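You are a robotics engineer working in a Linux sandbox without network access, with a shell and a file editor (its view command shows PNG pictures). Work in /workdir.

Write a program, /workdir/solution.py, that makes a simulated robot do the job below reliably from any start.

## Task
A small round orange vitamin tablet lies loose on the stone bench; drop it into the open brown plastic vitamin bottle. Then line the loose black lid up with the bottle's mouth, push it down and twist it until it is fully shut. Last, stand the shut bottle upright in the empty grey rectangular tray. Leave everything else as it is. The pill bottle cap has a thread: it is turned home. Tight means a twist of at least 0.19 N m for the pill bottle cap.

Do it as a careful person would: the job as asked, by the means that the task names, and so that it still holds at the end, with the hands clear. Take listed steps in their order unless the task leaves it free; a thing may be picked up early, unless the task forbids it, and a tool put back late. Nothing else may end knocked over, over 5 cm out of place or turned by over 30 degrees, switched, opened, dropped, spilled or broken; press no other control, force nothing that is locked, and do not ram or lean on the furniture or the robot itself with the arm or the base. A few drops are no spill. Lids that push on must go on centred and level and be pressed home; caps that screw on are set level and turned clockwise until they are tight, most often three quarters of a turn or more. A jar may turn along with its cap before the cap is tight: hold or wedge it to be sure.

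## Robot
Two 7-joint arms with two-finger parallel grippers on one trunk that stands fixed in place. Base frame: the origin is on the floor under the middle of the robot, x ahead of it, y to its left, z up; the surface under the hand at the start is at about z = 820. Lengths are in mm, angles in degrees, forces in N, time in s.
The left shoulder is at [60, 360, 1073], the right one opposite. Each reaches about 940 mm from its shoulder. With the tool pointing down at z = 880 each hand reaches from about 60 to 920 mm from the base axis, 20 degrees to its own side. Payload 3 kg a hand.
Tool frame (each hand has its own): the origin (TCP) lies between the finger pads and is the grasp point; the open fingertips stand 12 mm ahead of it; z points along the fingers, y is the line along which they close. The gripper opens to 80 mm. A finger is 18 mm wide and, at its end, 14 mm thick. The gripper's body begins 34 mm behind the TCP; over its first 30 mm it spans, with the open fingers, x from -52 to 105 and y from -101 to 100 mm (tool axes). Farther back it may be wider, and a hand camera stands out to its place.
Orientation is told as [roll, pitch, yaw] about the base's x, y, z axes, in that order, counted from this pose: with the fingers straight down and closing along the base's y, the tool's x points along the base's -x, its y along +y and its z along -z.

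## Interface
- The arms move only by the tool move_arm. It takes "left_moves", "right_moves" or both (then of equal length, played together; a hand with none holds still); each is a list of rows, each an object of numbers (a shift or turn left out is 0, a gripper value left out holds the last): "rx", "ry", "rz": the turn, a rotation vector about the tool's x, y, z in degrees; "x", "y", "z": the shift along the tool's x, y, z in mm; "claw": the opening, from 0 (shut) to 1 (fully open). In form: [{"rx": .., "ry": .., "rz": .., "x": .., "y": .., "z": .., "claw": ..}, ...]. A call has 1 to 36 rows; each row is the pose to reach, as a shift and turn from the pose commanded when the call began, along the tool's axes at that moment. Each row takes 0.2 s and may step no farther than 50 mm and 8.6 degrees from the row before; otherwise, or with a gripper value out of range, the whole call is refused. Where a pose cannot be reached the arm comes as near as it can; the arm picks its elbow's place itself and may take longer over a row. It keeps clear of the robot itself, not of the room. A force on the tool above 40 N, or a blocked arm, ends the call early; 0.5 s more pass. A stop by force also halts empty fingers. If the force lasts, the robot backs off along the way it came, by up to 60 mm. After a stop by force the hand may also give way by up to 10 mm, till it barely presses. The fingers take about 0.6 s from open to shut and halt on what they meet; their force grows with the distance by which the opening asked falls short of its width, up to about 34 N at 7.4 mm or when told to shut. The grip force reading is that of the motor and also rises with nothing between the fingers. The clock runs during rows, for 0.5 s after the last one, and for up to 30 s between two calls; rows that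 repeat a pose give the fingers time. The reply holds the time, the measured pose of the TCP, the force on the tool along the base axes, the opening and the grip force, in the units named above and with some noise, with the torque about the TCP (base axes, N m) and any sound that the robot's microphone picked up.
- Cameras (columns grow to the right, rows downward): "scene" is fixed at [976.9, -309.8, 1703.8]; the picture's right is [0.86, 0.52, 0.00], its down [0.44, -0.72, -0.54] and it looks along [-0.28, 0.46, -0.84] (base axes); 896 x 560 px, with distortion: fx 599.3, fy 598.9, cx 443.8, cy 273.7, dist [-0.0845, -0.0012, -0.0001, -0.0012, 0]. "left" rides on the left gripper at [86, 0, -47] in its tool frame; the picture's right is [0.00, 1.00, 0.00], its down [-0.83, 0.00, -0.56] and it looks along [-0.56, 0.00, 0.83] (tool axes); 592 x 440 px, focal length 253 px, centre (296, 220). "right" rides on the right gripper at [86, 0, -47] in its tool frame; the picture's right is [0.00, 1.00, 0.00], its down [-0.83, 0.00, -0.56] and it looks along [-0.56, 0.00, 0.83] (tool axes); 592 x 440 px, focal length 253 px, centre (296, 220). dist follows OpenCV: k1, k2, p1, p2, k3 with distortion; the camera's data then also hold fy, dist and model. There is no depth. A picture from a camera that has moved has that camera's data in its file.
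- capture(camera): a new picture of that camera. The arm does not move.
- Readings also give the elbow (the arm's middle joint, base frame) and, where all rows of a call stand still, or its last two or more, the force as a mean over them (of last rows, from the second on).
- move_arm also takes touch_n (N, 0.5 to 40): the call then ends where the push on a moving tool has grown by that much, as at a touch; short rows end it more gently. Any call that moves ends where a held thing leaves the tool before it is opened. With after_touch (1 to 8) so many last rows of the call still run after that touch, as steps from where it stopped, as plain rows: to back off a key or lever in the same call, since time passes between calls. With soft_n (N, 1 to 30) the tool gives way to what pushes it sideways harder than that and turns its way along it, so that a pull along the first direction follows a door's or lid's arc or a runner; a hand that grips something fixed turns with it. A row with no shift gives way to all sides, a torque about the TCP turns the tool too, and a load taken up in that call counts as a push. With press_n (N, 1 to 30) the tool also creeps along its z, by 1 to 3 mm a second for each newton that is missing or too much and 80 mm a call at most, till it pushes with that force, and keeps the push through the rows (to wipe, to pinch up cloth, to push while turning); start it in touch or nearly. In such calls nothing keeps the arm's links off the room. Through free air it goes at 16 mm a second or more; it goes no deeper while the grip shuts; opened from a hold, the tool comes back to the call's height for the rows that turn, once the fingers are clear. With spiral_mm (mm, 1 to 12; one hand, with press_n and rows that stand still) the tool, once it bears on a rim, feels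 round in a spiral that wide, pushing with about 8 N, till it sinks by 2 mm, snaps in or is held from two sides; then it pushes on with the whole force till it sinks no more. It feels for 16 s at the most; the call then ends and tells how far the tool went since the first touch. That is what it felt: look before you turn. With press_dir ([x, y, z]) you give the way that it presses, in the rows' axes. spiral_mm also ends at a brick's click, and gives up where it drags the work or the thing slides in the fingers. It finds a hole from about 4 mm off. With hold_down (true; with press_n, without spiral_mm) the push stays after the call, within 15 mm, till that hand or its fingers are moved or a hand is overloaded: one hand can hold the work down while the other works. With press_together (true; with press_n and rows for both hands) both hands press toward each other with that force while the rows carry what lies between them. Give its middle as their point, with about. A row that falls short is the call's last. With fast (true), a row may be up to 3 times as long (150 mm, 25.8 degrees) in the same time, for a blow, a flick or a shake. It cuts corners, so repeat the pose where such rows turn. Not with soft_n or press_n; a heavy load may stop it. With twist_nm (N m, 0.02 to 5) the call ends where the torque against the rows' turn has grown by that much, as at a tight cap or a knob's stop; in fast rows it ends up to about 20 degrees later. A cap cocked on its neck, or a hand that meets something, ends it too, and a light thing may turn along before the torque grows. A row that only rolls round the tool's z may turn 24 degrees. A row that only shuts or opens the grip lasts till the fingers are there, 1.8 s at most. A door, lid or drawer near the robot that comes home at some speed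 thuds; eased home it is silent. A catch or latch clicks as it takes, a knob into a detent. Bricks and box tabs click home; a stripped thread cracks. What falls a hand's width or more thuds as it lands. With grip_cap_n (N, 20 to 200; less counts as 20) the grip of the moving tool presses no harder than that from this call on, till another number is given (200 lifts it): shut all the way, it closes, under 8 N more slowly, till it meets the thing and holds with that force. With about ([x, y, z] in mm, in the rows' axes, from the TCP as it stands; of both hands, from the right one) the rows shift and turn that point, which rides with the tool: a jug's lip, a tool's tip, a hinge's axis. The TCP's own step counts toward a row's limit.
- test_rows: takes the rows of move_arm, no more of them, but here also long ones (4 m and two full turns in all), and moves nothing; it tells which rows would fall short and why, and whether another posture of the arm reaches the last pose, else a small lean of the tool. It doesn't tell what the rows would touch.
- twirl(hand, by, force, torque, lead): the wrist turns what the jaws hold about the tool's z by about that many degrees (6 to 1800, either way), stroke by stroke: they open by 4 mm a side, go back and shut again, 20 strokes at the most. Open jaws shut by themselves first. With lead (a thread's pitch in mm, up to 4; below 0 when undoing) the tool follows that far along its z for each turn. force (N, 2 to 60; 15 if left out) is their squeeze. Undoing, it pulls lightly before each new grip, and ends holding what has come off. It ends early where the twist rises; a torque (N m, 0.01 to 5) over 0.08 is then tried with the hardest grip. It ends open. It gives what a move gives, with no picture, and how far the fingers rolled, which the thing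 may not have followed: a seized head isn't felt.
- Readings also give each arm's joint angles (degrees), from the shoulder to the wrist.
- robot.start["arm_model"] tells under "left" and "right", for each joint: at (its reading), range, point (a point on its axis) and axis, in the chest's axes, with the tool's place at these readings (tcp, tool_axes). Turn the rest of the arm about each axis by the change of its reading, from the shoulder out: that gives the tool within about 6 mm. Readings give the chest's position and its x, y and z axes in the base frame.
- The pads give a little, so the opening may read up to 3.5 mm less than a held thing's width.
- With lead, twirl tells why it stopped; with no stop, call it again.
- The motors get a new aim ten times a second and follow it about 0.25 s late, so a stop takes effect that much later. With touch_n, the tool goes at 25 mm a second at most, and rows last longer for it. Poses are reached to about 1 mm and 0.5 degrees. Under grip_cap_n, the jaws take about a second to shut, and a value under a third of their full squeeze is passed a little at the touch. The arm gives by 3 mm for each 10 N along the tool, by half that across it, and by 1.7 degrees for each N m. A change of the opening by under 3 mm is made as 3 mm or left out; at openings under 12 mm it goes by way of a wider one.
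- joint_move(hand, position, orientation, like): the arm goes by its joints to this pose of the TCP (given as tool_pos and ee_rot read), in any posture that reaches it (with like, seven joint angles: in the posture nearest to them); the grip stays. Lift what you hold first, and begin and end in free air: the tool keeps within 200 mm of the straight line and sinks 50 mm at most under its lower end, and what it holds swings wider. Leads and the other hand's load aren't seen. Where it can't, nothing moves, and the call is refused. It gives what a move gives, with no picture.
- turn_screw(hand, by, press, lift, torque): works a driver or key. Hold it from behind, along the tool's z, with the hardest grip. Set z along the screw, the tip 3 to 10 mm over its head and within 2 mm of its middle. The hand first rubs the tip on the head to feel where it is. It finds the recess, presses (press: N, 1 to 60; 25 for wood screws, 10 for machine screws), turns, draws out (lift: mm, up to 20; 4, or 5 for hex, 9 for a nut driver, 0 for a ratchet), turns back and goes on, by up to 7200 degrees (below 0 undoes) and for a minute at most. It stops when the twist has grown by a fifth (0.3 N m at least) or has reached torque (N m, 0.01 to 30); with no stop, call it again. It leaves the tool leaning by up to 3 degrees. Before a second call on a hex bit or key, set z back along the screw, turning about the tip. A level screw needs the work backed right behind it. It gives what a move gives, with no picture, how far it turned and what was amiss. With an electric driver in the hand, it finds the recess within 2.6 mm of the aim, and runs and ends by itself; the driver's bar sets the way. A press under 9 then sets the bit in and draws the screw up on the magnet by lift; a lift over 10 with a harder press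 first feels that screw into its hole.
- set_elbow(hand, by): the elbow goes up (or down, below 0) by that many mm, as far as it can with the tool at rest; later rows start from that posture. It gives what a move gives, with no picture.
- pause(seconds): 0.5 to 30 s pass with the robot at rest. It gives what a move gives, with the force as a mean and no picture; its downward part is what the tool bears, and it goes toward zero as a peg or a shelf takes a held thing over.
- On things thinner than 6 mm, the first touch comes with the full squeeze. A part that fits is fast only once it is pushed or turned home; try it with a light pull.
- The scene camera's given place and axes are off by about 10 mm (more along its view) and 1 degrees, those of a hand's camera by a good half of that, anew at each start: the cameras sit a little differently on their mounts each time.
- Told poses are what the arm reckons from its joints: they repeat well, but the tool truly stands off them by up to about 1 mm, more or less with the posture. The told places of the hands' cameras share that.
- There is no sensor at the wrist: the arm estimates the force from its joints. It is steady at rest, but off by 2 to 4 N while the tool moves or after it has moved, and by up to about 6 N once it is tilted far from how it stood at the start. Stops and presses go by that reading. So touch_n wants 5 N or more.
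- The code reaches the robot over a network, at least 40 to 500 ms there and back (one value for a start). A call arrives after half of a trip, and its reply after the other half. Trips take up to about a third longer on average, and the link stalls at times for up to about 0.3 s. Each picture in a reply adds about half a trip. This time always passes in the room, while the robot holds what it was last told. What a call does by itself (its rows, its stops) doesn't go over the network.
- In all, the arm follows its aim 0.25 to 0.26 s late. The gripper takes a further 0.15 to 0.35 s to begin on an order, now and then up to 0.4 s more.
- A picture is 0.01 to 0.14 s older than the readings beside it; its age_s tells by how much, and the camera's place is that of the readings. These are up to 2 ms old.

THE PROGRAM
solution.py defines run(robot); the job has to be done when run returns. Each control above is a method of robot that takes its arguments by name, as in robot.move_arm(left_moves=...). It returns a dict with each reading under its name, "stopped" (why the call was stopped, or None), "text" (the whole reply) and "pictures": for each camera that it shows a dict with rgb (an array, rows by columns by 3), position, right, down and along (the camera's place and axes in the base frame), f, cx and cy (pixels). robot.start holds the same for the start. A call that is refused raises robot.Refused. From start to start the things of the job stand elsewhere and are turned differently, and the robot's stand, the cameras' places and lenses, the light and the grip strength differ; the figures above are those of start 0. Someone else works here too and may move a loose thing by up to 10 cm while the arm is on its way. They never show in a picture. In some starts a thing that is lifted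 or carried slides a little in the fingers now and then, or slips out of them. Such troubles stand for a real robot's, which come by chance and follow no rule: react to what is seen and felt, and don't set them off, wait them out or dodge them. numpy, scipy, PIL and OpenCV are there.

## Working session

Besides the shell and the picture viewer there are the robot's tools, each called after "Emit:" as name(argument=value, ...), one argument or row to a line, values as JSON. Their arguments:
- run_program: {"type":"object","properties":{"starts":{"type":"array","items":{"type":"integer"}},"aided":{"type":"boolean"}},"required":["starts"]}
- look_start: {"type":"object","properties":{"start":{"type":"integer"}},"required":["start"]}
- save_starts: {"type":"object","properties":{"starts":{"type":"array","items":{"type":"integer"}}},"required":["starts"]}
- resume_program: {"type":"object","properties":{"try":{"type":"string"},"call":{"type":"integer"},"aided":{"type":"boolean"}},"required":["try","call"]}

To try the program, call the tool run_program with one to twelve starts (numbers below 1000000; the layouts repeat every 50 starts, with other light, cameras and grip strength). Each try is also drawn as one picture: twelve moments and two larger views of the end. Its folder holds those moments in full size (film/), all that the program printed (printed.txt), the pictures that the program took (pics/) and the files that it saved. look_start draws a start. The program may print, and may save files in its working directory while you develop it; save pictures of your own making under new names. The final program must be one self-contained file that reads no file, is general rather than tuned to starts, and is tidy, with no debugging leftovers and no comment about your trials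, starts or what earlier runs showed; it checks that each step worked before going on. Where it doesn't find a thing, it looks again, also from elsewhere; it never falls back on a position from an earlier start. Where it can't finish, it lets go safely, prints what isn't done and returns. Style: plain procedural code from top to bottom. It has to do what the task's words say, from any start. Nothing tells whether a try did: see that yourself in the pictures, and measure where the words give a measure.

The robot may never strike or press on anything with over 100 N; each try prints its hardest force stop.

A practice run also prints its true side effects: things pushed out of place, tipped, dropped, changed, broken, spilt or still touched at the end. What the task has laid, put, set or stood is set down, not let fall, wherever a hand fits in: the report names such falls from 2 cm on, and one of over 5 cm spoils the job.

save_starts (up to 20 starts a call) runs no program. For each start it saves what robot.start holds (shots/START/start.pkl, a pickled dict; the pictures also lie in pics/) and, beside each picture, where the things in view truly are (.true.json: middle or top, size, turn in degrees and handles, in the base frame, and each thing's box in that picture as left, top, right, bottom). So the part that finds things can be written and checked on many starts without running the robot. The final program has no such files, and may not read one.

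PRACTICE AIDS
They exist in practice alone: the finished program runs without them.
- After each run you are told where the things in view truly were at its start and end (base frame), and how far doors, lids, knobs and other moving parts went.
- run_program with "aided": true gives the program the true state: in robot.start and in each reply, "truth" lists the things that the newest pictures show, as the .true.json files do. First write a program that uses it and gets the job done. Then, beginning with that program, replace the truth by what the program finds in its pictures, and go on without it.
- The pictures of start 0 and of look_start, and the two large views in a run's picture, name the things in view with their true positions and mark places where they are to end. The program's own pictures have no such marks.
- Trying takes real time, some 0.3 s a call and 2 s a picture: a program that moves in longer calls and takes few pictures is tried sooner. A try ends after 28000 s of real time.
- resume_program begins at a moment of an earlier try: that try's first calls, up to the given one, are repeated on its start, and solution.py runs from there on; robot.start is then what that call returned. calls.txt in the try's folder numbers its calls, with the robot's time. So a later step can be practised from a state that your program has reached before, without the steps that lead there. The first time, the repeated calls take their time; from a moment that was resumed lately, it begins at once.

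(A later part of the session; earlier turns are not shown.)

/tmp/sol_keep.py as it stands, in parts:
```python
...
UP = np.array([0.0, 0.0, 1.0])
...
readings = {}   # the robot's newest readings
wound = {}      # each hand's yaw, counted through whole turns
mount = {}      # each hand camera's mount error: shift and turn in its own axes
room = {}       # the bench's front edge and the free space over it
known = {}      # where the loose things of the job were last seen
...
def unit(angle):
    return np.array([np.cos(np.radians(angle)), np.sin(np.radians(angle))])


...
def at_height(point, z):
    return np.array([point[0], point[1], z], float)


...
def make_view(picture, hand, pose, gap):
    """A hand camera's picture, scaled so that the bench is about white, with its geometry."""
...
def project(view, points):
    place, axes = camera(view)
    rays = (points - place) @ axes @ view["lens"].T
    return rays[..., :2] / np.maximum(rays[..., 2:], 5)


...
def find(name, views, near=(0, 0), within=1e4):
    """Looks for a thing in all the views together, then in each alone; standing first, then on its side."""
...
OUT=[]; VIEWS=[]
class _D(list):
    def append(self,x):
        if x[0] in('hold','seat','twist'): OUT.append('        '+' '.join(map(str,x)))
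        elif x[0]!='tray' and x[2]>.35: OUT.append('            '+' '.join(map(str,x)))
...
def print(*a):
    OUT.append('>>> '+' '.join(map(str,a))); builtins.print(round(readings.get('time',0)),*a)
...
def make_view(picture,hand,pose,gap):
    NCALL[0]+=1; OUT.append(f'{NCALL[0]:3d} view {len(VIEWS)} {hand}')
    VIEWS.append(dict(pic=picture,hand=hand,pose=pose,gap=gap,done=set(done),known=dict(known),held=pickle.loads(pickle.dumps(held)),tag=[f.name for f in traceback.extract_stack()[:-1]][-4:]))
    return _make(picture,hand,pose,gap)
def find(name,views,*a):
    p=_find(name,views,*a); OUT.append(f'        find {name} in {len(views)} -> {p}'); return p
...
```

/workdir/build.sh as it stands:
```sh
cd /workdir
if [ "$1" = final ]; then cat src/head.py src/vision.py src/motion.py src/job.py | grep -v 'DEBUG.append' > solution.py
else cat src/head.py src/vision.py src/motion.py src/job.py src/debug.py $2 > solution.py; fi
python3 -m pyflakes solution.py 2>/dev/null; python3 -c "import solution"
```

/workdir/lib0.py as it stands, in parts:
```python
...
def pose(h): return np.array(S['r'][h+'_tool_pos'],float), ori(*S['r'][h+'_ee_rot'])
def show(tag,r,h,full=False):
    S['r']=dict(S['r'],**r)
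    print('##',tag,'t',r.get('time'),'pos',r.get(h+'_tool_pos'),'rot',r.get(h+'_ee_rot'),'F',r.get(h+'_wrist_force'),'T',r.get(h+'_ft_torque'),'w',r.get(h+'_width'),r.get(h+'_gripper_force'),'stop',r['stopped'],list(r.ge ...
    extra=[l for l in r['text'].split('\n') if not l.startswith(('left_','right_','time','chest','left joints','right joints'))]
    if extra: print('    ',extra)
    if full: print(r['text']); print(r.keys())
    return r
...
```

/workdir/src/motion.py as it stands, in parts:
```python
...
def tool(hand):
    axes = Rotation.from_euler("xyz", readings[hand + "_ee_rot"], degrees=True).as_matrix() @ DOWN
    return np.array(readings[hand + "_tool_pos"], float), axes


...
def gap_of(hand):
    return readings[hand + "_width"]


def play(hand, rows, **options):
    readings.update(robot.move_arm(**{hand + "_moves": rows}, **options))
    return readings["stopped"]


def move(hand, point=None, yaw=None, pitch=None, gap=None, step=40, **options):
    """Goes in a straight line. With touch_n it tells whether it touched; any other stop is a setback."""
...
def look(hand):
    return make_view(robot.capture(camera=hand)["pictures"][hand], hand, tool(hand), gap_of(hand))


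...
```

```bash
cd /workdir && cat > show.sh <<'EOF'
# usage: show.sh run from to   (call numbers)
awk -v a=$2 -v b=$3 '{ if ($1 ~ /^[0-9]+$/ && substr($0,1,4) !~ /^    /) n=$1; if (n>=a && n<=b) print }' runs/$1/out.txt | sed -e 's/_run_module_as_main\///; s/_run_code\///; s/ q\[[^]]*\]//; s/the commanded pose.*//' | cut -c1-${4:-170}
EOF
sh show.sh 013_start54 62 130
```

```text
 62 view 19 left
            cap [680.7 130. ] 0.96 0.99 1
            cap [680.7 130. ] 0.96 0.99 1
        find cap in 1 -> [680.7 130. ]
 63   98.8 put_cap_on/pick l [679.9, 129.9, 837.8] [-20.  -0.] F[-1.1, 0.5, -0.5] w54.1 g0.1 
 64  101.1 pick/grasp/set_jaws l [679.9, 129.9, 837.9] [-20.  -0.] F[-1.1, 0.4, -0.5] w36.5 g17.3 
 65  102.9 put_cap_on/carry l [679.6, 130.3, 933.3] [-20.   0.] F[-0.6, -0.6, -2.5] w36.5 g16.4 
 66  105.2 put_cap_on/seat_cap/over_mouth l [680.8, -45.2, 955.8] [44. -0.] F[-0.8, 0.1, -1.4] w27.2 g0.1 ['heard: thud', 'stopped in row 9 (left hand): the held thing le
>>> Setback: the cap slipped out of the fingers
 67  106.8 free_hands/withdraw/back_off l [680.8, -45.0, 1025.7] [44. -0.] F[-1.5, -1.4, -1.9] w0.0 g0.1 
 68  108.0 free_hands/withdraw l [680.6, -45.0, 1086.1] [44. -0.] F[0.7, -0.5, -2.1] w0.0 g0.0 
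 69  111.4 free_hands/park/travel l [480.3, 380.3, 1120.7] [-0. -0.] F[0.4, -0.8, -1.1] w79.7 g0.0 
 70  113.0 sweep/travel l [600.2, 429.7, 1099.9] [ 20. -10.] F[1.0, -0.3, -2.1] w79.7 g0.0 
 71 view 20 left
 72  115.9 sweep/travel l [699.5, 329.7, 1030.5] [80.  0.] F[-0.3, -0.8, -1.1] w79.7 g0.0 
 73 view 21 left
 74  119.0 sweep/travel l [690.0, 260.6, 1160.3] [ 0. -0.] F[-1.9, 1.3, -3.1] w79.7 g0.0 
 75 view 22 left
 76  122.3 sweep/travel l [700.3, 229.7, 1029.8] [-80.   0.] F[0.2, 0.5, -0.1] w79.7 g0.0 
 77 view 23 left
 78  125.3 sweep/travel l [640.1, 99.6, 1100.5] [-20. -15.] F[0.2, -0.7, -2.0] w79.7 g0.1 
 79 view 24 left
 80  128.1 sweep/park/travel l [481.0, 381.2, 1119.5] [-0.  0.] F[0.9, -1.6, -2.1] w79.7 g0.0 
 81  129.8 sweep/travel r [600.2, -430.1, 1100.5] [-20. -10.] F[0.0, -0.5, -1.0] w80.0 g0.0 
 82 view 25 right
 83  132.7 sweep/travel r [699.3, -329.6, 1029.4] [-80.  -0.] F[0.7, -0.6, -0.6] w80.0 g0.0 
 84 view 26 right
 85  135.9 sweep/travel r [690.5, -259.9, 1160.1] [0. 0.] F[0.0, -0.8, -0.7] w80.0 g0.2 
 86 view 27 right
 87  139.1 sweep/travel r [699.6, -230.1, 1030.1] [80. -0.] F[0.3, -0.8, 0.0] w80.0 g0.1 
 88 view 28 right
 89  142.1 sweep/travel r [639.8, -99.7, 1099.5] [ 20. -15.] F[-0.9, 0.6, 0.4] w80.0 g0.0 
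 90 view 29 right
        find tray in 10 -> [694.  490.  175.5]
            bottle [ 680.1 -109.6] 0.74 0.56 5
            bottle [ 680.1 -109.6] 0.74 0.56 5
        find bottle in 10 -> [ 680.1 -109.6]
            cap [613.7  25.1] 0.95 0.88 6
        find cap in 10 -> [613.7  25.1]
            tablet [661.6 -70.6] 0.45 0.31 1
            tablet [668.9 -50.4] 0.38 0.22 1
            tablet [896.6 416.7] 0.38 0.3 1
            tablet [ 697.7 -151.3] 0.37 0.22 1
            tablet [ 696.2 -215.2] 0.36 0.1 1
            tablet [ 659.4 -206.6] 0.43 0.19 1
            tablet [897.5 411.9] 0.43 0.27 1
        find tablet in 10 -> None
 91  147.8 home_in/park/travel r [480.2, -380.4, 1119.6] [ 0. -0.] F[0.5, 0.5, -0.5] w80.0 g0.0 
 92  150.7 pick/home_in/travel l [613.2, 25.5, 999.3] [-31.  -0.] F[-0.3, 2.4, 0.2] w53.8 g0.0 
 93  151.9 pick/home_in/travel l [614.3, 25.5, 928.2] [-31.  -0.] F[-1.7, -0.7, -0.7] w53.8 g0.0 
 94 view 30 left
            cap [613.9  24.7] 0.98 0.98 1
            cap [613.9  24.7] 0.98 0.98 1
        find cap in 1 -> [613.9  24.7]
 95  153.6 put_cap_on/pick/home_in l [613.9, 24.1, 874.4] [-31.  -0.] F[-1.2, 0.5, -1.9] w53.8 g0.1 
 96 view 31 left
            cap [614.2  24.6] 0.96 0.99 1
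            cap [614.2  24.6] 0.96 0.99 1
        find cap in 1 -> [614.2  24.6]
 97  156.2 put_cap_on/pick l [613.9, 24.4, 838.2] [-31.  -0.] F[0.5, 1.8, -0.9] w53.8 g0.0 
 98  159.0 pick/grasp/set_jaws l [614.0, 24.3, 837.9] [-31.   0.] F[-0.5, -0.1, -1.4] w36.5 g21.3 
 99  160.9 put_cap_on/carry l [614.1, 24.9, 933.0] [-31.   0.] F[-0.3, -0.3, -2.0] w36.5 g21.1 
100  164.3 put_cap_on/seat_cap/over_mouth l [680.4, -109.0, 965.0] [67. -0.] F[-2.2, -1.1, -1.9] w36.5 g20.6 
101 view 32 left
        hold [ 0.   0.  17.9  0. ] [-0.7 -0. ] 0.97 [-0.1  0.  17.3 -0.3] 1.0
102 view 33 left
            bottle [ 680.  -109.6] 0.75 0.64 1
            bottle [ 680.  -109.6] 0.74 0.64 1
        find bottle in 1 -> [ 680.  -109.6]
103  166.6 put_cap_on/seat_cap/settle l [680.0, -110.2, 920.8] [67.  0.] F[-0.1, -0.4, -0.3] w36.5 g20.5 
104  167.6 put_cap_on/seat_cap/settle l [678.8, -109.9, 919.8] [67.  0.] F[0.9, 0.8, -0.4] w36.5 g21.0 
105  168.6 put_cap_on/seat_cap/settle l [679.9, -110.2, 921.0] [67.  0.] F[0.6, 0.5, -0.2] w36.5 g20.5 
106  170.4 put_cap_on/seat_cap l [680.7, -110.2, 917.7] [67. -0.] F[-0.5, -0.5, -0.6] w36.5 g20.4 ["stopped in row 6 (left hand): the force on the tool changed by as much
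        seat [0. 0.] [0. 0.] [ 1.1 -0.1 -0.2]
107  171.4 put_cap_on/seat_cap/settle l [677.8, -110.2, 920.0] [67.  0.] F[-0.3, -0.7, -2.1] w36.5 g20.6 
108  172.5 put_cap_on/seat_cap/settle l [678.9, -109.9, 921.3] [67.  0.] F[-1.1, -0.7, -0.9] w36.5 g21.0 
109  174.2 put_cap_on/seat_cap l [679.1, -110.3, 917.8] [67. -0.] F[-0.8, -2.1, -1.5] w36.5 g20.5 ["stopped in row 6 (left hand): the force on the tool changed by as much
        seat [-0.2  0. ] [ 0.5 -0. ] [-0.5 -0.2 -0.1]
110  175.3 put_cap_on/seat_cap/settle l [679.7, -109.0, 920.2] [67.  0.] F[0.6, -1.5, 0.2] w36.5 g20.8 
111  177.2 put_cap_on/seat_cap l [679.5, -109.4, 918.0] [67.  0.] F[0.0, -0.7, -2.3] w36.5 g20.3 ["stopped in row 6 (left hand): the force on the tool changed by as much 
        seat [0.2 0.8] [ 0.4 -0.1] [-0.1  0.7  0.1]
112  178.2 put_cap_on/seat_cap/settle l [679.5, -111.4, 920.3] [67. -0.] F[0.4, 0.9, -3.2] w36.5 g20.9 
113  179.2 put_cap_on/seat_cap/settle l [679.6, -110.3, 920.3] [67.  0.] F[-0.1, -0.1, -2.2] w36.5 g20.5 
114  180.2 put_cap_on/seat_cap/settle l [679.4, -111.2, 920.2] [67.  0.] F[-0.3, 0.3, -1.9] w36.5 g20.7 
115  182.0 put_cap_on/seat_cap l [680.3, -111.1, 917.8] [66. -0.] F[0.3, -0.1, -2.4] w36.5 g20.4 ["stopped in row 6 (left hand): the force on the tool changed by as much 
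        seat [ 0.2 -1. ] [ 0.2 -0.2] [ 0.7 -1.  -0.1]
116  183.2 put_cap_on/seat_cap/over_mouth l [679.6, -109.8, 964.6] [67.  0.] F[-0.1, -0.5, -0.4] w36.5 g20.6 
117 view 34 left
        hold [-0.7 -0.  17.9  0. ] [ 0.1 -0.1] 1.0 [ 0.4 -0.1 17.7 -0.2] 1.0
118 view 35 left
            bottle [ 680.3 -110.2] 0.72 0.63 1
            bottle [ 680.3 -110.2] 0.72 0.63 1
            bottle [ 680.3 -110.2] 0.72 0.63 1
        find bottle in 1 -> [ 680.3 -110.2]
119  185.5 put_cap_on/seat_cap/settle l [679.3, -111.5, 920.8] [67.  0.] F[0.0, -0.8, -1.2] w36.5 g20.7 
120  187.2 put_cap_on/seat_cap l [679.8, -111.7, 917.7] [67.  0.] F[0.4, 0.0, -1.6] w36.5 g20.5 ["stopped in row 5 (left hand): the force on the tool changed by as much a
        seat [-0.5 -1.2] [ 0.4 -0.1] [-0.4 -1.6 -0.2]
121  188.2 put_cap_on/seat_cap/settle l [680.3, -108.2, 920.1] [67.  0.] F[-2.2, -0.2, -0.4] w36.5 g20.6 
122  189.3 put_cap_on/seat_cap/settle l [680.2, -108.6, 920.5] [67.  0.] F[-2.2, -0.3, -0.3] w36.5 g20.6 
123  190.3 put_cap_on/seat_cap/settle l [681.2, -109.5, 920.4] [67. -0.] F[-0.6, 0.7, -0.6] w36.5 g20.3 
124  192.0 put_cap_on/seat_cap l [681.2, -109.3, 917.7] [67. -0.] F[0.7, 0.8, 0.9] w36.5 g21.2 ["stopped in row 5 (left hand): the force on the tool changed by as much as
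        seat [1. 1.] [ 0.5 -0.3] [ 1.   0.8 -0.2]
125  193.1 put_cap_on/seat_cap/settle l [678.5, -108.9, 920.3] [67.  0.] F[-0.2, -0.1, 0.5] w36.5 g20.7 
126  194.7 put_cap_on/seat_cap l [678.8, -109.0, 917.9] [67.  0.] F[-1.6, -0.5, 0.4] w36.5 g20.8 ["stopped in row 5 (left hand): the force on the tool changed by as much 
        seat [-1.2  0.8] [ 0.4 -0.4] [-1.4  1.1 -0. ]
127  195.7 put_cap_on/seat_cap/settle l [677.6, -110.0, 919.9] [66.  0.] F[0.0, 0.4, -1.5] w36.5 g20.6 
128  196.8 put_cap_on/seat_cap/settle l [678.5, -110.0, 920.7] [67.  0.] F[0.5, -0.4, -1.0] w36.5 g20.8 
129  198.4 put_cap_on/seat_cap l [678.4, -110.2, 917.8] [67.  0.] F[0.5, -1.6, 1.4] w36.5 g20.8 ["stopped in row 5 (left hand): the force on the tool changed by as much a
        seat [-1.5 -0.2] [ 0.3 -0.2] [-1.8 -0.1 -0.1]
130  199.6 put_cap_on/seat_cap/over_mouth l [680.9, -110.3, 965.4] [67.  0.] F[0.7, 0.5, -1.6] w36.5 g20.4 
```

View /workdir/runs/013_start54/film.png

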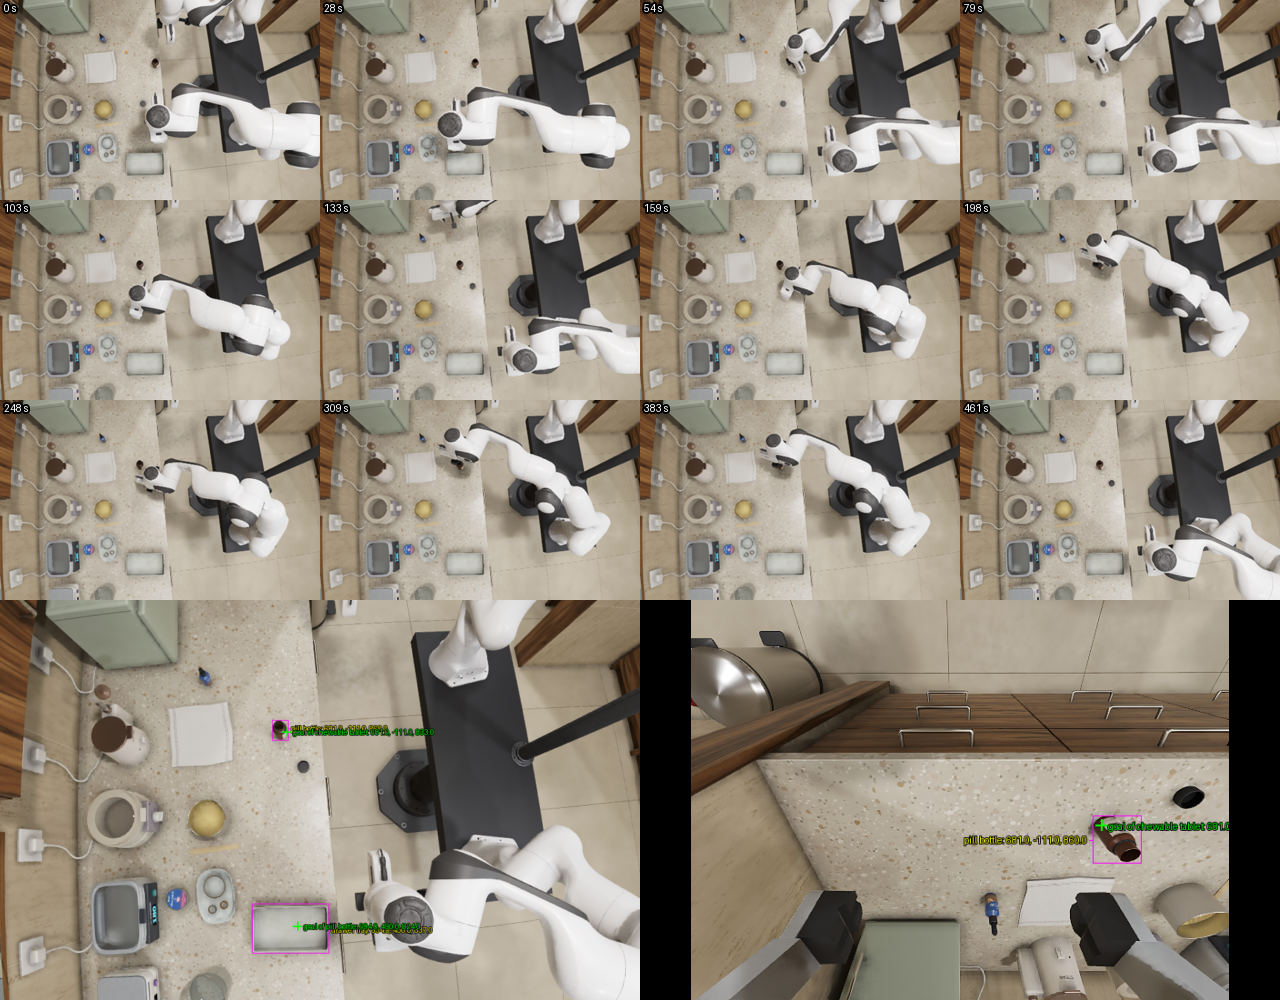

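```bash
cd /workdir && cat vis.py; cat > crop.py <<'EOF'
"""usage: crop.py out run:view[:x,y,z] ...  -> montage of crops (around point, or whole)"""
import sys,pickle
from vis import *
import vis
out=[]
for a in sys.argv[2:]:
    p=a.split(':'); L=pickle.load(open(f'runs/{p[0]}/log.pkl','rb')); mount.update(L['mount'])
    v=L['views'][int(p[1])]; img=v['pic']['rgb']
    if len(p)>2:
        view=make_view(v['pic'],v['hand'],v['pose'],v['gap']); pt=np.array([float(t) for t in p[2].split(',')])
        c=project(view,pt[:3]); r=int(253*(pt[3] if len(pt)>3 else 40)/np.linalg.norm(pt[:3]-view['place']))+2
        img=cv2.resize(cv2.getRectSubPix(img,(2*r,2*r),tuple(map(float,c))),(300,300),interpolation=cv2.INTER_CUBIC)
        img=(255*(img/255.)**0.55).astype(np.uint8)
    else: img=cv2.resize(img,(404,300))
    img=img.copy(); cv2.putText(img,p[0][-7:]+':'+p[1],(3,14),0,0.45,(255,255,0),1); out.append(img)
rows=[];cur=[]
for im in out:
    if sum(c.shape[1] for c in cur)+im.shape[1]>1220: rows.append(cur);cur=[]
    cur.append(im)
rows.append(cur)
M=np.vstack([np.pad(np.hstack(r),((0,0),(0,1220-sum(c.shape[1] for c in r)),(0,0))) for r in rows])
cv2.imwrite(sys.argv[1],M[...,::-1])
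EOF
python3 crop.py v/a.png 013_start54:18:680,130,830 013_start54:19:680,130,830 013_start54:24:614,25,830 013_start54:29:614,25,830 013_start54:30:614,25,830 013_start54:31:614,25,830 013_start54:32:680,-109,955 013_start54:34:680,-109,955; sh show.sh 013_start57 25 75 | grep -v "^            "
```

```text
DEBUG=[]
exec(''.join(open('/workdir/src/%s.py'%n).read() for n in('head','vision','motion','job')))
 25   48.9 pick/home_in/travel r [719.1, -228.8, 923.4] [11.  0.] F[2.8, -1.2, -0.1] w38.0 g0.1 
 26 view 10 right
        find tablet in 1 -> [ 719.1 -228.1]
 27   50.9 drop_tablet/pick/home_in r [719.5, -228.0, 869.1] [11. -0.] F[-0.2, -0.1, 0.9] w38.0 g0.2 
 28 view 11 right
        find tablet in 1 -> [ 719.6 -227.5]
 29   53.4 drop_tablet/pick r [719.1, -227.9, 841.9] [11. -0.] F[0.4, 0.3, 1.2] w38.0 g0.1 
 30   55.9 drop_tablet/pick r [719.7, -227.2, 832.7] [11.  0.] F[1.5, 0.9, -0.2] w38.0 g0.0 ["stopped in row 8 (right hand): the force on the tool changed by as much as w
 31   57.0 drop_tablet/pick r [719.8, -227.2, 832.7] [11.  0.] F[1.7, 0.9, -0.6] w38.0 g0.0 
 32   59.5 pick/grasp/set_jaws r [719.7, -227.2, 833.1] [11.  0.] F[1.7, 0.9, -0.5] w18.2 g16.1 
 33   61.4 drop_tablet/carry r [720.6, -227.7, 928.2] [11.  0.] F[2.5, 0.3, -0.9] w18.2 g16.2 
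 34   64.0 drop_tablet/over_mouth r [641.2, -52.2, 944.9] [28. -0.] F[1.9, 0.2, 0.8] w17.6 g14.7 
 35 view 12 right
        hold [ 0.3  0.  13.1  0. ] [-0.3  0.8] 0.74 [-2.3  0.5 14.6  1.6] 0.91
 36 view 13 right
        find bottle in 1 -> [641.6 -51.1]
 37   67.1 drop_tablet/carry r [639.8, -51.6, 918.6] [28. -0.] F[1.6, 0.0, -0.8] w17.5 g15.0 
 38 view 14 right
        find bottle in 1 -> [641.7 -51. ]
 39   69.4 drop_tablet/set_jaws r [639.9, -51.6, 918.7] [28. -0.] F[1.7, -0.1, -0.9] w29.5 g0.0 ['heard: thud']
 40   70.7 drop_tablet/back_off r [640.1, -52.0, 948.8] [28. -0.] F[1.8, 0.7, -0.9] w29.5 g0.0 
 41   72.1 drop_tablet/travel r [640.0, -52.1, 1000.1] [28. -0.] F[2.3, -0.1, 0.0] w29.5 g0.1 
 42   74.0 drop_tablet/travel r [694.7, -22.3, 999.5] [28.  0.] F[2.3, -0.2, 0.0] w79.6 g0.0 
 43 view 15 right
        find tablet in 1 -> None
 44   77.7 home_in/park/travel r [481.3, -380.3, 1122.0] [0. 0.] F[0.8, 0.1, -0.2] w79.6 g0.1 
 45   80.7 pick/home_in/travel l [679.7, 79.1, 999.4] [-45.   0.] F[-0.6, 1.6, -0.1] w54.0 g0.1 
 46   82.0 pick/home_in/travel l [679.5, 79.6, 927.9] [-44.  -0.] F[0.1, 0.6, -0.6] w54.0 g0.0 
 47 view 16 left
        find cap in 1 -> [680.1  79.6]
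 48   84.2 put_cap_on/pick/home_in l [680.7, 80.5, 874.3] [-44.  -0.] F[-0.2, 1.8, 0.7] w54.0 g0.1 
 49 view 17 left
        find cap in 1 -> [680.3  79.5]
 50   87.1 put_cap_on/pick l [680.1, 79.5, 838.1] [-44.   0.] F[1.4, 0.9, 1.3] w54.0 g0.1 
 51   89.6 pick/grasp/set_jaws l [680.2, 79.5, 838.2] [-44.   0.] F[1.4, 0.9, 1.2] w36.5 g16.6 
 52   91.5 put_cap_on/carry l [680.8, 79.8, 933.4] [-44.   0.] F[1.3, 1.6, -1.3] w36.5 g16.7 
 53   95.5 put_cap_on/seat_cap/over_mouth l [641.8, -51.6, 964.8] [69. -0.] F[0.4, 2.1, -0.5] w36.5 g16.2 
 54 view 18 left
        hold [-0.   0.  18.2  0. ] [-0.7  0.1] 0.97 [-0.3  0.1 17.9 -0. ] 0.97
 55 view 19 left
        find bottle in 1 -> [641.5 -51.4]
 56   98.3 put_cap_on/seat_cap/settle l [641.8, -51.6, 920.6] [69. -0.] F[-0.6, 1.0, 1.0] w36.5 g16.3 
 57   99.5 put_cap_on/seat_cap/settle l [641.3, -52.0, 920.6] [69. -0.] F[-0.8, 0.8, 1.6] w36.5 g16.0 
 58  101.5 put_cap_on/seat_cap l [641.4, -52.7, 917.3] [69. -0.] F[0.2, 0.5, -1.0] w36.5 g16.1 ["stopped in row 6 (left hand): the force on the tool changed by as much as
        seat [0. 0.] [0. 0.] [-0.  -0.6 -0.9]
 59  102.7 put_cap_on/seat_cap/settle l [641.8, -51.0, 921.2] [69.  0.] F[-0.9, 0.8, 0.1] w36.5 g16.2 
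 60  104.6 put_cap_on/seat_cap l [641.8, -51.9, 917.6] [69.  0.] F[1.6, 2.0, 0.9] w36.5 g15.9 ["stopped in row 6 (left hand): the force on the tool changed by as much as 
        seat [0.2 0.5] [-0.  -0.3] [ 0.4  0.2 -0.6]
 61  105.7 put_cap_on/seat_cap/settle l [640.1, -50.1, 921.0] [69.  0.] F[-0.6, 1.5, -1.1] w36.5 g16.6 
 62  106.9 put_cap_on/seat_cap/settle l [640.6, -50.8, 920.8] [69.  0.] F[1.0, 1.4, -1.3] w36.5 g17.0 
 63  108.8 put_cap_on/seat_cap l [641.5, -51.7, 917.3] [69.  0.] F[-0.6, 1.1, 0.0] w36.5 g16.2 ["stopped in row 6 (left hand): the force on the tool changed by as much as
        seat [-0.8  0.5] [ 0.1 -0.5] [ 0.1  0.4 -0.9]
 64  110.0 put_cap_on/seat_cap/settle l [639.3, -51.1, 920.8] [69. -0.] F[0.6, 0.2, -1.2] w36.5 g16.1 
 65  111.1 put_cap_on/seat_cap/settle l [639.9, -51.8, 920.7] [69.  0.] F[-0.2, 1.1, -1.2] w36.5 g16.0 
 66  113.0 put_cap_on/seat_cap l [640.1, -51.7, 917.7] [69.  0.] F[1.4, 1.4, -0.6] w36.5 g15.4 ["stopped in row 6 (left hand): the force on the tool changed by as much as
        seat [-1.  0.] [ 0.5 -0.5] [-1.3  0.4 -0.5]
 67  114.4 put_cap_on/seat_cap/over_mouth l [641.4, -50.9, 964.8] [69.  0.] F[0.5, 1.5, -2.3] w36.5 g16.2 
 68 view 20 left
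        hold [-0.7  0.1 18.2  0. ] [-0.6  0.3] 0.74 [ 0.1  0.4 17.6 -0.7] 0.99
 69 view 21 left
        find bottle in 1 -> [641.6 -51.8]
 70  117.2 put_cap_on/seat_cap/settle l [642.7, -52.4, 919.5] [69. -0.] F[-0.1, -0.4, 0.2] w36.5 g16.1 
 71  119.0 put_cap_on/seat_cap l [643.4, -53.1, 917.3] [69. -0.] F[-0.5, 0.3, 1.3] w36.5 g16.2 ["stopped in row 5 (left hand): the force on the tool changed by as much as
        seat [ 1.2 -0.5] [ 0.3 -0.3] [ 1.4 -1.  -0.3]
 72  120.2 put_cap_on/seat_cap/settle l [640.8, -52.0, 919.9] [68.  0.] F[2.0, 0.5, -1.3] w36.5 g16.5 
 73  121.9 put_cap_on/seat_cap l [641.3, -52.1, 917.3] [69.  0.] F[1.0, 0.8, 0.6] w36.5 g15.9 ["stopped in row 5 (left hand): the force on the tool changed by as much as 
        seat [-1.  -0.8] [ 0.4 -0.6] [-0.7 -0.  -0.3]
 74  123.0 put_cap_on/seat_cap/settle l [640.3, -50.1, 919.9] [69. -0.] F[-0.2, 0.1, -0.7] w36.5 g16.3 
 75  124.2 put_cap_on/seat_cap/settle l [641.1, -50.7, 920.1] [69.  0.] F[-0.5, 1.3, -1.4] w36.5 g15.3 
```

View /workdir/v/a.png

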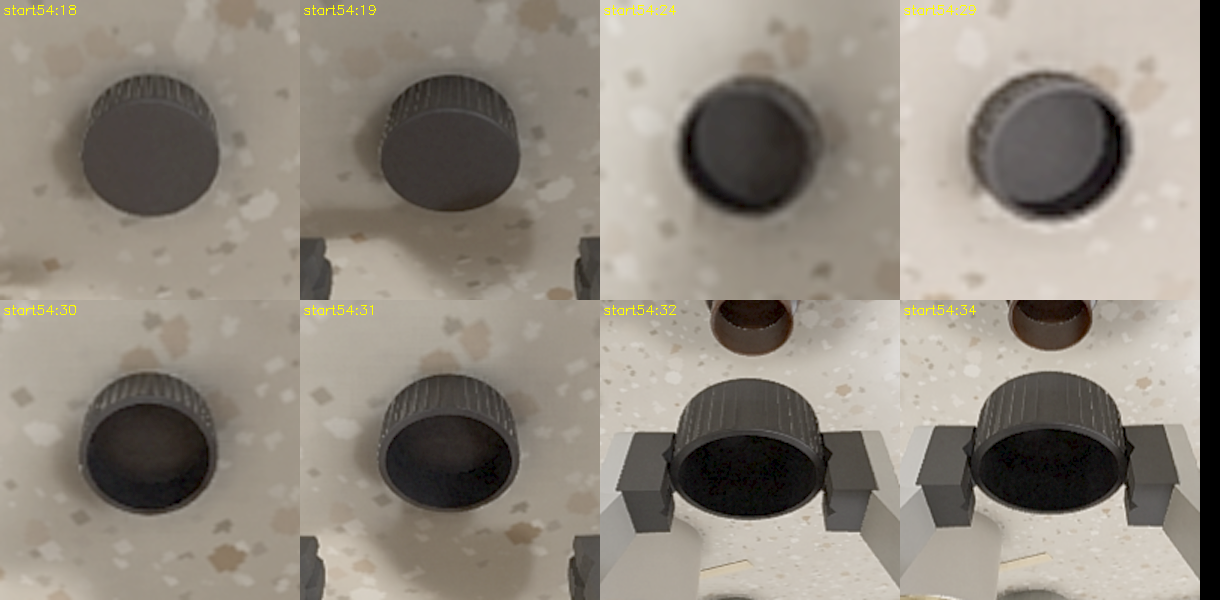

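```bash
cd /workdir && grep -E "seat \[|hold|find bottle in 1 |>>>" runs/013_start57/out.txt | cut -c1-120 | head -60; for s in 50 51 52 53 55 56; do echo $s; grep -E "  seat \[" runs/013_start$s/out.txt; done; python3 crop.py v/a.png 013_start57:18:641,-51,930,60 013_start57:20:641,-51,930,60 013_start57:22:641,-51,930,60 013_start57:24:641,-51,930,60 013_start53:10 013_start53:11 013_start53:12
```

```text
        hold [ 0.3  0.  13.1  0. ] [-0.3  0.8] 0.74 [-2.3  0.5 14.6  1.6] 0.91
        find bottle in 1 -> [641.6 -51.1]
        find bottle in 1 -> [641.7 -51. ]
        hold [-0.   0.  18.2  0. ] [-0.7  0.1] 0.97 [-0.3  0.1 17.9 -0. ] 0.97
        find bottle in 1 -> [641.5 -51.4]
        seat [0. 0.] [0. 0.] [-0.  -0.6 -0.9]
        seat [0.2 0.5] [-0.  -0.3] [ 0.4  0.2 -0.6]
        seat [-0.8  0.5] [ 0.1 -0.5] [ 0.1  0.4 -0.9]
        seat [-1.  0.] [ 0.5 -0.5] [-1.3  0.4 -0.5]
        hold [-0.7  0.1 18.2  0. ] [-0.6  0.3] 0.74 [ 0.1  0.4 17.6 -0.7] 0.99
        find bottle in 1 -> [641.6 -51.8]
        seat [ 1.2 -0.5] [ 0.3 -0.3] [ 1.4 -1.  -0.3]
        seat [-1.  -0.8] [ 0.4 -0.6] [-0.7 -0.  -0.3]
        seat [-0.5  1.2] [ 0.6 -0.2] [-0.5  1.  -0.3]
        seat [1.5 0.2] [ 0.6 -0.4] [ 0.8  0.7 -0.7]
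        hold [ 0.1  0.4 17.6 -0.7] [0.1 0.5] 0.99 [ 0.1  0.5 17.6 -0.6] 0.99
        find bottle in 1 -> [641.8 -52. ]
        seat [-1.  -1.2] [ 0.2 -0.2] [-0.7 -1.  -0.1]
        seat [ 0.2 -1.8] [ 0.4 -0.1] [-0.6 -1.5 -0.7]
        seat [1.5 0. ] [-0.  0.] [ 1.6 -1.1 -0.4]
        seat [0.2 1.8] [ 0.1 -0.5] [ 0.1  2.1 -0.2]
        hold [ 0.1  0.5 17.6 -0.7] [-0.4  0.3] 0.97 [-0.3  0.3 17.3  0.5] 0.97
        find bottle in 1 -> [641.9 -52. ]
        seat [1.5 0. ] [ 0.  -0.4] [ 1.7 -0.1 -0.5]
        seat [ 0.5 -1.5] [ 0.1 -0.4] [ 0.4 -1.4 -0.3]
        seat [-1.8 -0.8] [ 0.1 -0.4] [-0.9 -1.5 -0.4]
        seat [-1.8 -0.8] [ 0.5 -0.8] [-1.6 -0.8 -0.2]
>>> Setback: the cap does not go over the bottle's neck
        hold [ 0.4  0.  18.3  0. ] [-0.2  0.2] 0.96 [-0.1  0.2 18.2  0.1] 0.96
        find bottle in 1 -> [642.  -52.2]
        seat [0. 0.] [0. 0.] [-0.2  0.1 -0.8]
        seat [ 0.8 -0.5] [-0.1  0. ] [ 1.  -0.5 -0.4]
        seat [0.8 0.8] [-0.  0.] [ 1.2  0.5 -1.1]
        seat [-0.2 -1. ] [ 0.2 -0.1] [-0.4 -0.8 -0.8]
        hold [-0.2  0.2 18.3  0. ] [0.1 0.4] 0.69 [ 0.5  0.5 18.  -1.6] 0.99
        find bottle in 1 -> [641.8 -52.1]
        seat [0. 1.] [ 0.1 -0.1] [ 0.1  0.9 -9.2]
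        find bottle in 1 -> [641.8 -50.8]
        find bottle in 1 -> [641.7 -50.6]
        find bottle in 1 -> [642.3 -50.5]
        find bottle in 1 -> [652.2 -51.9]
        find bottle in 1 -> [652.2 -51.7]
        hold [ 0.4  0.  58.   0. ] [-0.   0.3] 0.45 [-2.5  2.2 74.6 -6.3] 0.39
        hold [ 0.4  0.  58.   0. ] [0.6 0.5] 0.25 [ 2.6  1.  74.  -9.7] 0.35
        find bottle in 1 -> [665.7 334.2]
>>> The shut bottle stands in the tray with the tablet in it.
50
        seat [0. 0.] [0. 0.] [ 0.5 -0.3 -8.9]
51
        seat [0. 0.] [0. 0.] [-0.3  0.2 -9.2]
52
        seat [0. 0.] [0. 0.] [ 0.1  0.5 -9.5]
53
        seat [0. 0.] [0. 0.] [  0.1   0.1 -10.3]
55
        seat [0. 0.] [0. 0.] [-0.5 -0.3 -9.1]
56
        seat [0. 0.] [0. 0.] [ 0.1 -0.5 -9.5]
```

View /workdir/v/a.png

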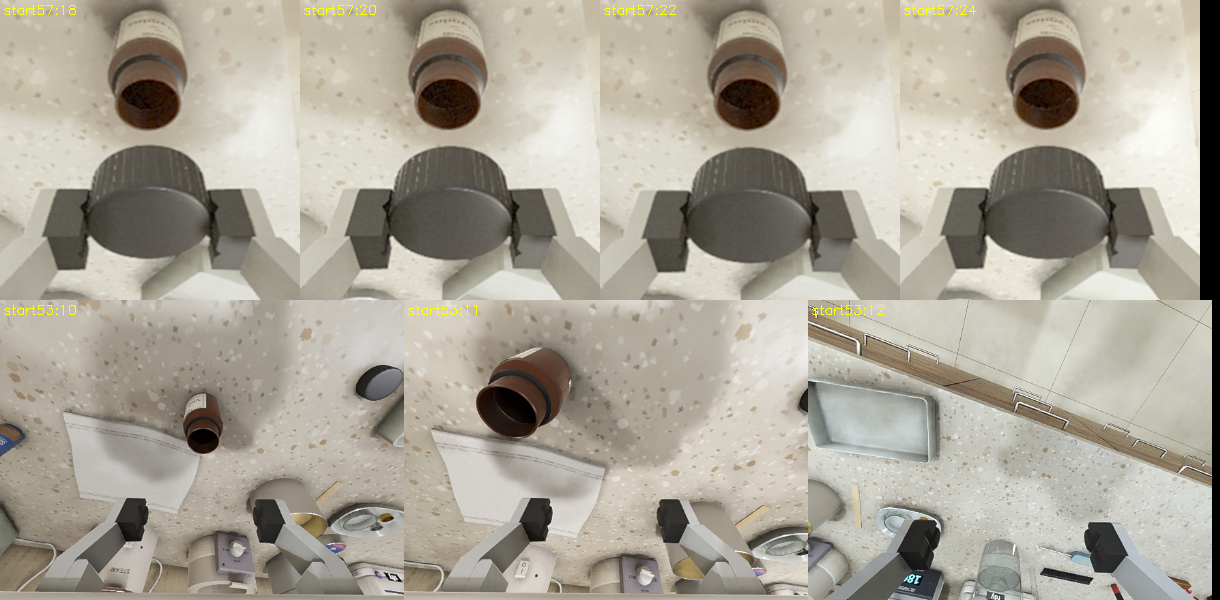

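```bash
cd /workdir && cat > /tmp/x1.py <<'EOF'

def run(r):
    global robot
    robot=r; readings.update(r.start); wound.update(left=69.,right=0.)
    h='left'; res=[]
    try:
        c=np.array([641.6,-51.3,918.0])
        rng=np.random.default_rng(0)
        for k in range(45):
            off=at_height(unit(137.5*k)*1.9*np.sqrt((k+.3)/45),0)
            move(h,c+off+2.5*UP,69,0,step=6)
            t=move(h,c+off-4*UP,69,0,step=2,touch_n=7)
            p=tool(h)[0]-c; res.append([*p,t,*readings['left_wrist_force']])
            move(h,at_height(tool(h)[0],921),69,0,step=3)
    except Exception: builtins.print(traceback.format_exc())
    np.save('res.npy',np.array(res))
    open('out.txt','w').write('\n'.join(OUT)+'\n')
EOF
sh build.sh dev /tmp/x1.py
```

```text
(no output)
```

Emit:
resume_program(
  try="013_start57",
  call=57,
)

```text
start 57: the program ran to its end; ended at 295 s after 135 calls; force stops 0; side effects: pills/cap is still touched; picture: runs/014_start57/film.png
truly, at the start (base frame, mm): chewable tablet middle [719.0, -228.0, 823.0], turned 42.0 degrees; pill bottle middle [642.0, -51.0, 860.0], turned -37.0 degrees; unit2 drawer3 in tray top [666.0, 334.0, 824.0], turned 36.0 degrees; drawer tray middle [666.0, 334.0, 837.0], turned 36.0 degrees; pill bottle cap middle [680.0, 80.0, 828.0], turned 90.0 degrees; serum bottle dropper middle [910.0, -360.0, 893.0], turned -100.0 degrees; wax spatula middle [910.0, 190.0, 821.0], turned 93.0 degrees; bangle middle [912.0, 302.0, 831.0], turned 90.0 degrees; wax pot middle [910.0, 100.0, 856.0], turned -90.0 degrees; ring middle [888.0, 359.0, 828.0], turned 90.0 degrees; trinket dish middle [910.0, 330.0, 829.0], turned 94.0 degrees; serum bottle middle [910.0, -360.0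, 852.0], turned -100.0 degrees; ring middle [923.0, 369.0, 828.0], turned 90.0 degrees
truly, at the end (base frame, mm): pill bottle middle [643.0, -52.0, 860.0], turned -37.0 degrees; unit2 drawer3 in tray top [666.0, 334.0, 824.0], turned 36.0 degrees; pill bottle cap middle [643.0, -53.0, 911.0], turned -158.0 degrees; hand care drawer middle [750.0, 40.0, 664.0], slid to 0.0 (shut 0.0, open 390.0); wax pot middle [910.0, 100.0, 856.0], turned -90.0 degrees; face cloth middle [938.0, -178.0, 823.0], its own corners [[1044.0, -275.0, 823.0], [1036.0, -78.0, 823.0], [837.0, -85.0, 823.0], [846.0, -282.0, 823.0]], 100% lying open; wax spatula middle [910.0, 190.0, 821.0], turned 93.0 degrees; drawer tray middle [666.0, 334.0, 837.0], turned 36.0 degrees; serum bottle dropper middle [910.0, -360.0, 893.0], turned -100.0 degrees; serum bottle middle [910.0, -360.0, 852.0], turned -100.0 degrees; wax heat dial middle [1067.0, 80.0, 860.0], turned to 0.0 degrees (shut 0.0, open 160.0)
truly, parts that move: cosmetics fridge door turns from 0 (shut) to 110 (open) degrees: 0 at the start, 0 to 0 on the way, 0 at the end; face care drawer slides from 0 (shut) to 390 (open) mm: 0 at the start, 0 to 0 on the way, 0 at the end; steamer switch turns from -10 (shut) to 10 (open) degrees: -10 at the start, -10 to -10 on the way, -10 at the end; ultrasonic start button slides from 0 (shut) to 3 (open) mm: -0 at the start, -0 to -0 on the way, -0 at the end; lipstick drawer slides from 0 (shut) to 390 (open) mm: 0 at the start, 0 to 0 on the way, 0 at the end; hand care drawer slides from 0 (shut) to 390 (open) mm: 0 at the start, 0 to 0 on the way, 0 at the end; wax heat dial turns from 0 (shut) to 160 (open) degrees: 0 at the start, 0 to 0 on the way, 0 at the end; foot care drawer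 slides from 0 (shut) to 390 (open) mm: 0 at the start, 0 to 0 on the way, 0 at the end
```

```bash
cd /workdir && python3 -c "
import numpy as np; np.set_printoptions(precision=1,suppress=True,linewidth=150)
r=np.load('runs/014_start57/res.npy')
for k,x in enumerate(r): print(k,x[:3],'IN' if x[2]<-2 else '', 't' if x[3] else '',x[4:])"
```

```text
0 [ 0.5 -0.4 -3.5] IN  [0.4 1.8 0.5]
1 [-0.8 -0.3 -4. ] IN  [1.2 1.2 0.6]
2 [-0.1 -1.  -4.2] IN  [-0.5  1.2 -0.3]
3 [ 0.3  0.2 -4.6] IN  [1.  2.  0.3]
4 [-0.6  0.  -4.4] IN  [ 2.7 -0.1  0.6]
5 [ 1.2 -0.5  0. ]  t [-1.2  0.7 -0.4]
6 [-0.3  0.1 -3.9] IN  [-0.4  2.3  0.5]
7 [ 0.4 -1.2 -0.1]   [-1.   1.6  5.2]
8 [ 0.4  0.8 -4.2] IN  [-0.2  0.8  0.7]
9 [-0.4 -0.2 -0.2]   [-0.2  1.2  5. ]
10 [ 1.  -1.8  0. ]   [0.4 0.5 5.5]
11 [ 0.3  0.9 -3.2] IN  [-0.2  0.4 -0.8]
12 [ 0.2 -1.  -0.4]   [0.3 3.1 5. ]
13 [ 0.5 -0.1 -4.2] IN  [ 0.3  1.6 -0.1]
14 [-0.3  0.3 -0.1]   [0.4 1.4 5.1]
15 [ 1.5 -1.1 -0.7]   [-0.9  1.6  5.5]
16 [ 1.1 -0.1  0. ]  t [0.1 0.3 1.1]
17 [-0.2 -0.1 -0.6]  t [0.5 2.2 0.2]
18 [ 1.5 -0.5 -0.4]   [-1.3  2.1  4.6]
19 [ 0.8  0.8 -0.4]   [-2.3  0.   5.5]
20 [-0.2 -1.  -0.2]  t [0.1 1.1 1.2]
21 [ 1.4  0.2 -3.7] IN  [-0.4  0.2  1.8]
22 [-0.3  0.2 -0.2]  t [ 0.3  0.  -0.5]
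23 [-0.4 -1.2 -0.3]  t [0.6 0.6 0.9]
24 [ 1.   1.1 -0.7]   [-0.3  1.5  5.4]
25 [-0.5 -0.7 -0.1]   [-0.9  1.2  5.5]
26 [ 2.  -0.8  0. ]   [-0.8  1.6  4. ]
27 [ 0.5  0.8 -0.6]   [1.  1.2 3.7]
28 [ 0.1 -1.4 -0.9]  t [0.8 0.5 0.6]
29 [ 1.4  0.4 -3.7] IN  [-0.3  0.7  1.3]
30 [-1.4 -0.6 -0.4]  t [2.4 1.9 0.4]
31 [ 0.4 -0.7 -4.3] IN  [ 0.8  1.5 -0.5]
32 [ 0.5  1.5 -0.5]  t [-0.1  1.9 -0.6]
33 [-0.8 -0.8 -0.5]  t [-1.2  1.9 -0.6]
34 [ 2.  -0.6 -0.2]  t [ 0.4  1.8 -0.5]
35 [-1.3  1.4 -0.3]   [1.2 1.2 5.2]
36 [ 0.7 -2.5 -0.4]  t [0.3 1.1 1.6]
37 [ 1.5  1.  -0.4]  t [ 1.4  2.8 -0.5]
38 [-1.7 -0.3 -0.3]  t [-0.1  1.9  1.4]
39 [ 1.9 -1.2 -0.4]   [0.3 1.4 3.6]
40 [-0.3  1.5 -0.4]   [-1.3  0.9  3.9]
41 [ 0.1 -2.  -0.5]   [-1.2  1.2  5. ]
42 [ 2.   0.1 -4.2] IN  [-0.8  0.8  0.6]
43 [-1.1  0.7 -0.5]   [-0.1  2.8  5.1]
44 [ 1.2 -2.2 -0.4]  t [-0.7  1.8  0.5]
```

```bash
cd /workdir && cat > /tmp/x1.py <<'EOF'

def run(r):
    global robot
    robot=r; readings.update(r.start); wound.update(left=69.,right=0.)
    h='left'; res=[]
    try:
        c=np.array([641.6,-51.4,918.0])
        for k in range(9):
            if k:
                off=at_height(unit(137.5*k)*(1.3+0.15*k),0)
                move(h,c+off+2.5*UP,69,0,step=6)
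                move(h,c+off-4*UP,69,0,step=2,touch_n=7)
            p=tool(h)[0]-c; t=readings['time']
            if p[2]<-2: builtins.print(k,'in at once',p)
            else:
                s=play(h,[{}]*3,press_n=8,spiral_mm=3)
                builtins.print(k,p,'->',tool(h)[0]-c,round(readings['time']-t),readings['left_wrist_force'],(s or '')[:60])
            z=tool(h)[0][2]
            move(h,at_height(tool(h)[0],965),69,0,step=6)
            v=look(h); known['bottle']=c[:2]; b=find('bottle',[v],c[:2],100); builtins.print('    bottle',b, gap_of(h))
            if b is None: break
            c[:2]=b
    except Exception: builtins.print(traceback.format_exc())
    open('out.txt','w').write('\n'.join(OUT)+'\n'); pickle.dump(dict(views=VIEWS,mount=mount,room=room),open('log.pkl','wb'))
EOF
python3 - <<'EOF'
import pickle
L=pickle.load(open('/workdir/runs/013_start57/log.pkl','rb'))
open('/tmp/x1.py','a').write(f"mount.update(left=np.array({L['mount']['left'].tolist()}),right=np.array({L['mount']['right'].tolist()})); room['front']=560\n")
EOF
sh build.sh dev /tmp/x1.py
```

```text
(no output)
```

Emit:
resume_program(
  try="013_start57",
  call=58,
)

```text
start 57: the program ran to its end; ended at 123 s after 3 calls; force stops 0; side effects: pills/cap is still touched; picture: runs/015_start57/film.png
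truly, at the start (base frame, mm): chewable tablet middle [719.0, -228.0, 823.0], turned 42.0 degrees; pill bottle middle [642.0, -51.0, 860.0], turned -37.0 degrees; unit2 drawer3 in tray top [666.0, 334.0, 824.0], turned 36.0 degrees; drawer tray middle [666.0, 334.0, 837.0], turned 36.0 degrees; pill bottle cap middle [680.0, 80.0, 828.0], turned 90.0 degrees; serum bottle dropper middle [910.0, -360.0, 893.0], turned -100.0 degrees; wax spatula middle [910.0, 190.0, 821.0], turned 93.0 degrees; bangle middle [912.0, 302.0, 831.0], turned 90.0 degrees; wax pot middle [910.0, 100.0, 856.0], turned -90.0 degrees; ring middle [888.0, 359.0, 828.0], turned 90.0 degrees; trinket dish middle [910.0, 330.0, 829.0], turned 94.0 degrees; serum bottle middle [910.0, -360.0, 852.0], turned -100.0 degrees; ring middle [923.0, 369.0, 828.0], turned 90.0 degrees
truly, at the end (base frame, mm): pill bottle middle [640.0, -54.0, 912.0], turned -33.0 degrees; unit2 drawer3 in tray top [666.0, 334.0, 824.0], turned 36.0 degrees; pill bottle cap middle [640.0, -54.0, 951.0], turned -159.0 degrees; hand care drawer middle [750.0, 40.0, 664.0], slid to 0.0 (shut 0.0, open 390.0); wax pot middle [910.0, 100.0, 856.0], turned -90.0 degrees; face cloth middle [938.0, -178.0, 823.0], its own corners [[1044.0, -275.0, 823.0], [1036.0, -78.0, 823.0], [837.0, -85.0, 823.0], [846.0, -282.0, 823.0]], 100% lying open; wax spatula middle [910.0, 190.0, 821.0], turned 93.0 degrees; drawer tray middle [666.0, 334.0, 837.0], turned 36.0 degrees; serum bottle dropper middle [910.0, -360.0, 893.0], turned -100.0 degrees; serum bottle middle [910.0, -360.0, 852.0], turned -100.0 degrees
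truly, parts that move: hand care drawer slides from 0 (shut) to 390 (open) mm: 0 at the start, 0 to 0 on the way, 0 at the end; wax heat dial turns from 0 (shut) to 160 (open) degrees: 0 at the start, 0 to 0 on the way, 0 at the end
0 [ 0.1 -1.3 -0.8] -> [  0.3  -2.  -10.3] 18 [3.5, 3.0, 7.4] 
    bottle None 36.5
```

```bash
cd /workdir && tail -1 /tmp/x1.py > /tmp/m57.py && cat > /tmp/x1.py <<'EOF'

def run(r):
    global robot
    robot=r; readings.update(r.start); wound.update(left=69.,right=0.)
    h='left'; res=[]
    try:
        c=np.array([641.6,-51.4,918.0])
        for k in range(16):
            off=at_height(unit(137.5*k)*(1.0+0.12*k),0)
            move(h,c+off+2.5*UP,69,0,step=12)
            move(h,c+off-2*UP,69,0,step=2)
            p=tool(h)[0]-c; f=readings['left_wrist_force'][2]
            if p[2]>-1.4:
                play(h,[{'z':1.},{'z':2.},{'z':3.},{'z':4.},{'z':4.},{'z':4.}])
            p2=tool(h)[0]-c; f2=readings['left_wrist_force']; p3=f3=''
            if p2[2]>-1.4:
                play(h,[{'x':1.5*np.cos(a),'y':1.5*np.sin(a)} for a in np.arange(9)*np.pi/4]+[{}]*2)
                p3=tool(h)[0]-c; f3=readings['left_wrist_force']
            play(h,[{'z':-4.},{'z':-8.},{'z':-12.}])
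            move(h,at_height(tool(h)[0],965),69,0,step=12)
            v=look(h); known['bottle']=c[:2]; b=find('bottle',[v],c[:2],100); builtins.print(k,p,f,'|',p2,f2,'|',p3,f3,'| bottle',b)
            if b is None: break
            c[:2]=b
    except Exception: builtins.print(traceback.format_exc())
    open('out.txt','w').write('\n'.join(OUT)+'\n'); pickle.dump(dict(views=VIEWS,mount=mount,room=room),open('log.pkl','wb'))
EOF
cat /tmp/m57.py >> /tmp/x1.py; sh build.sh dev /tmp/x1.py
```

```text
(no output)
```

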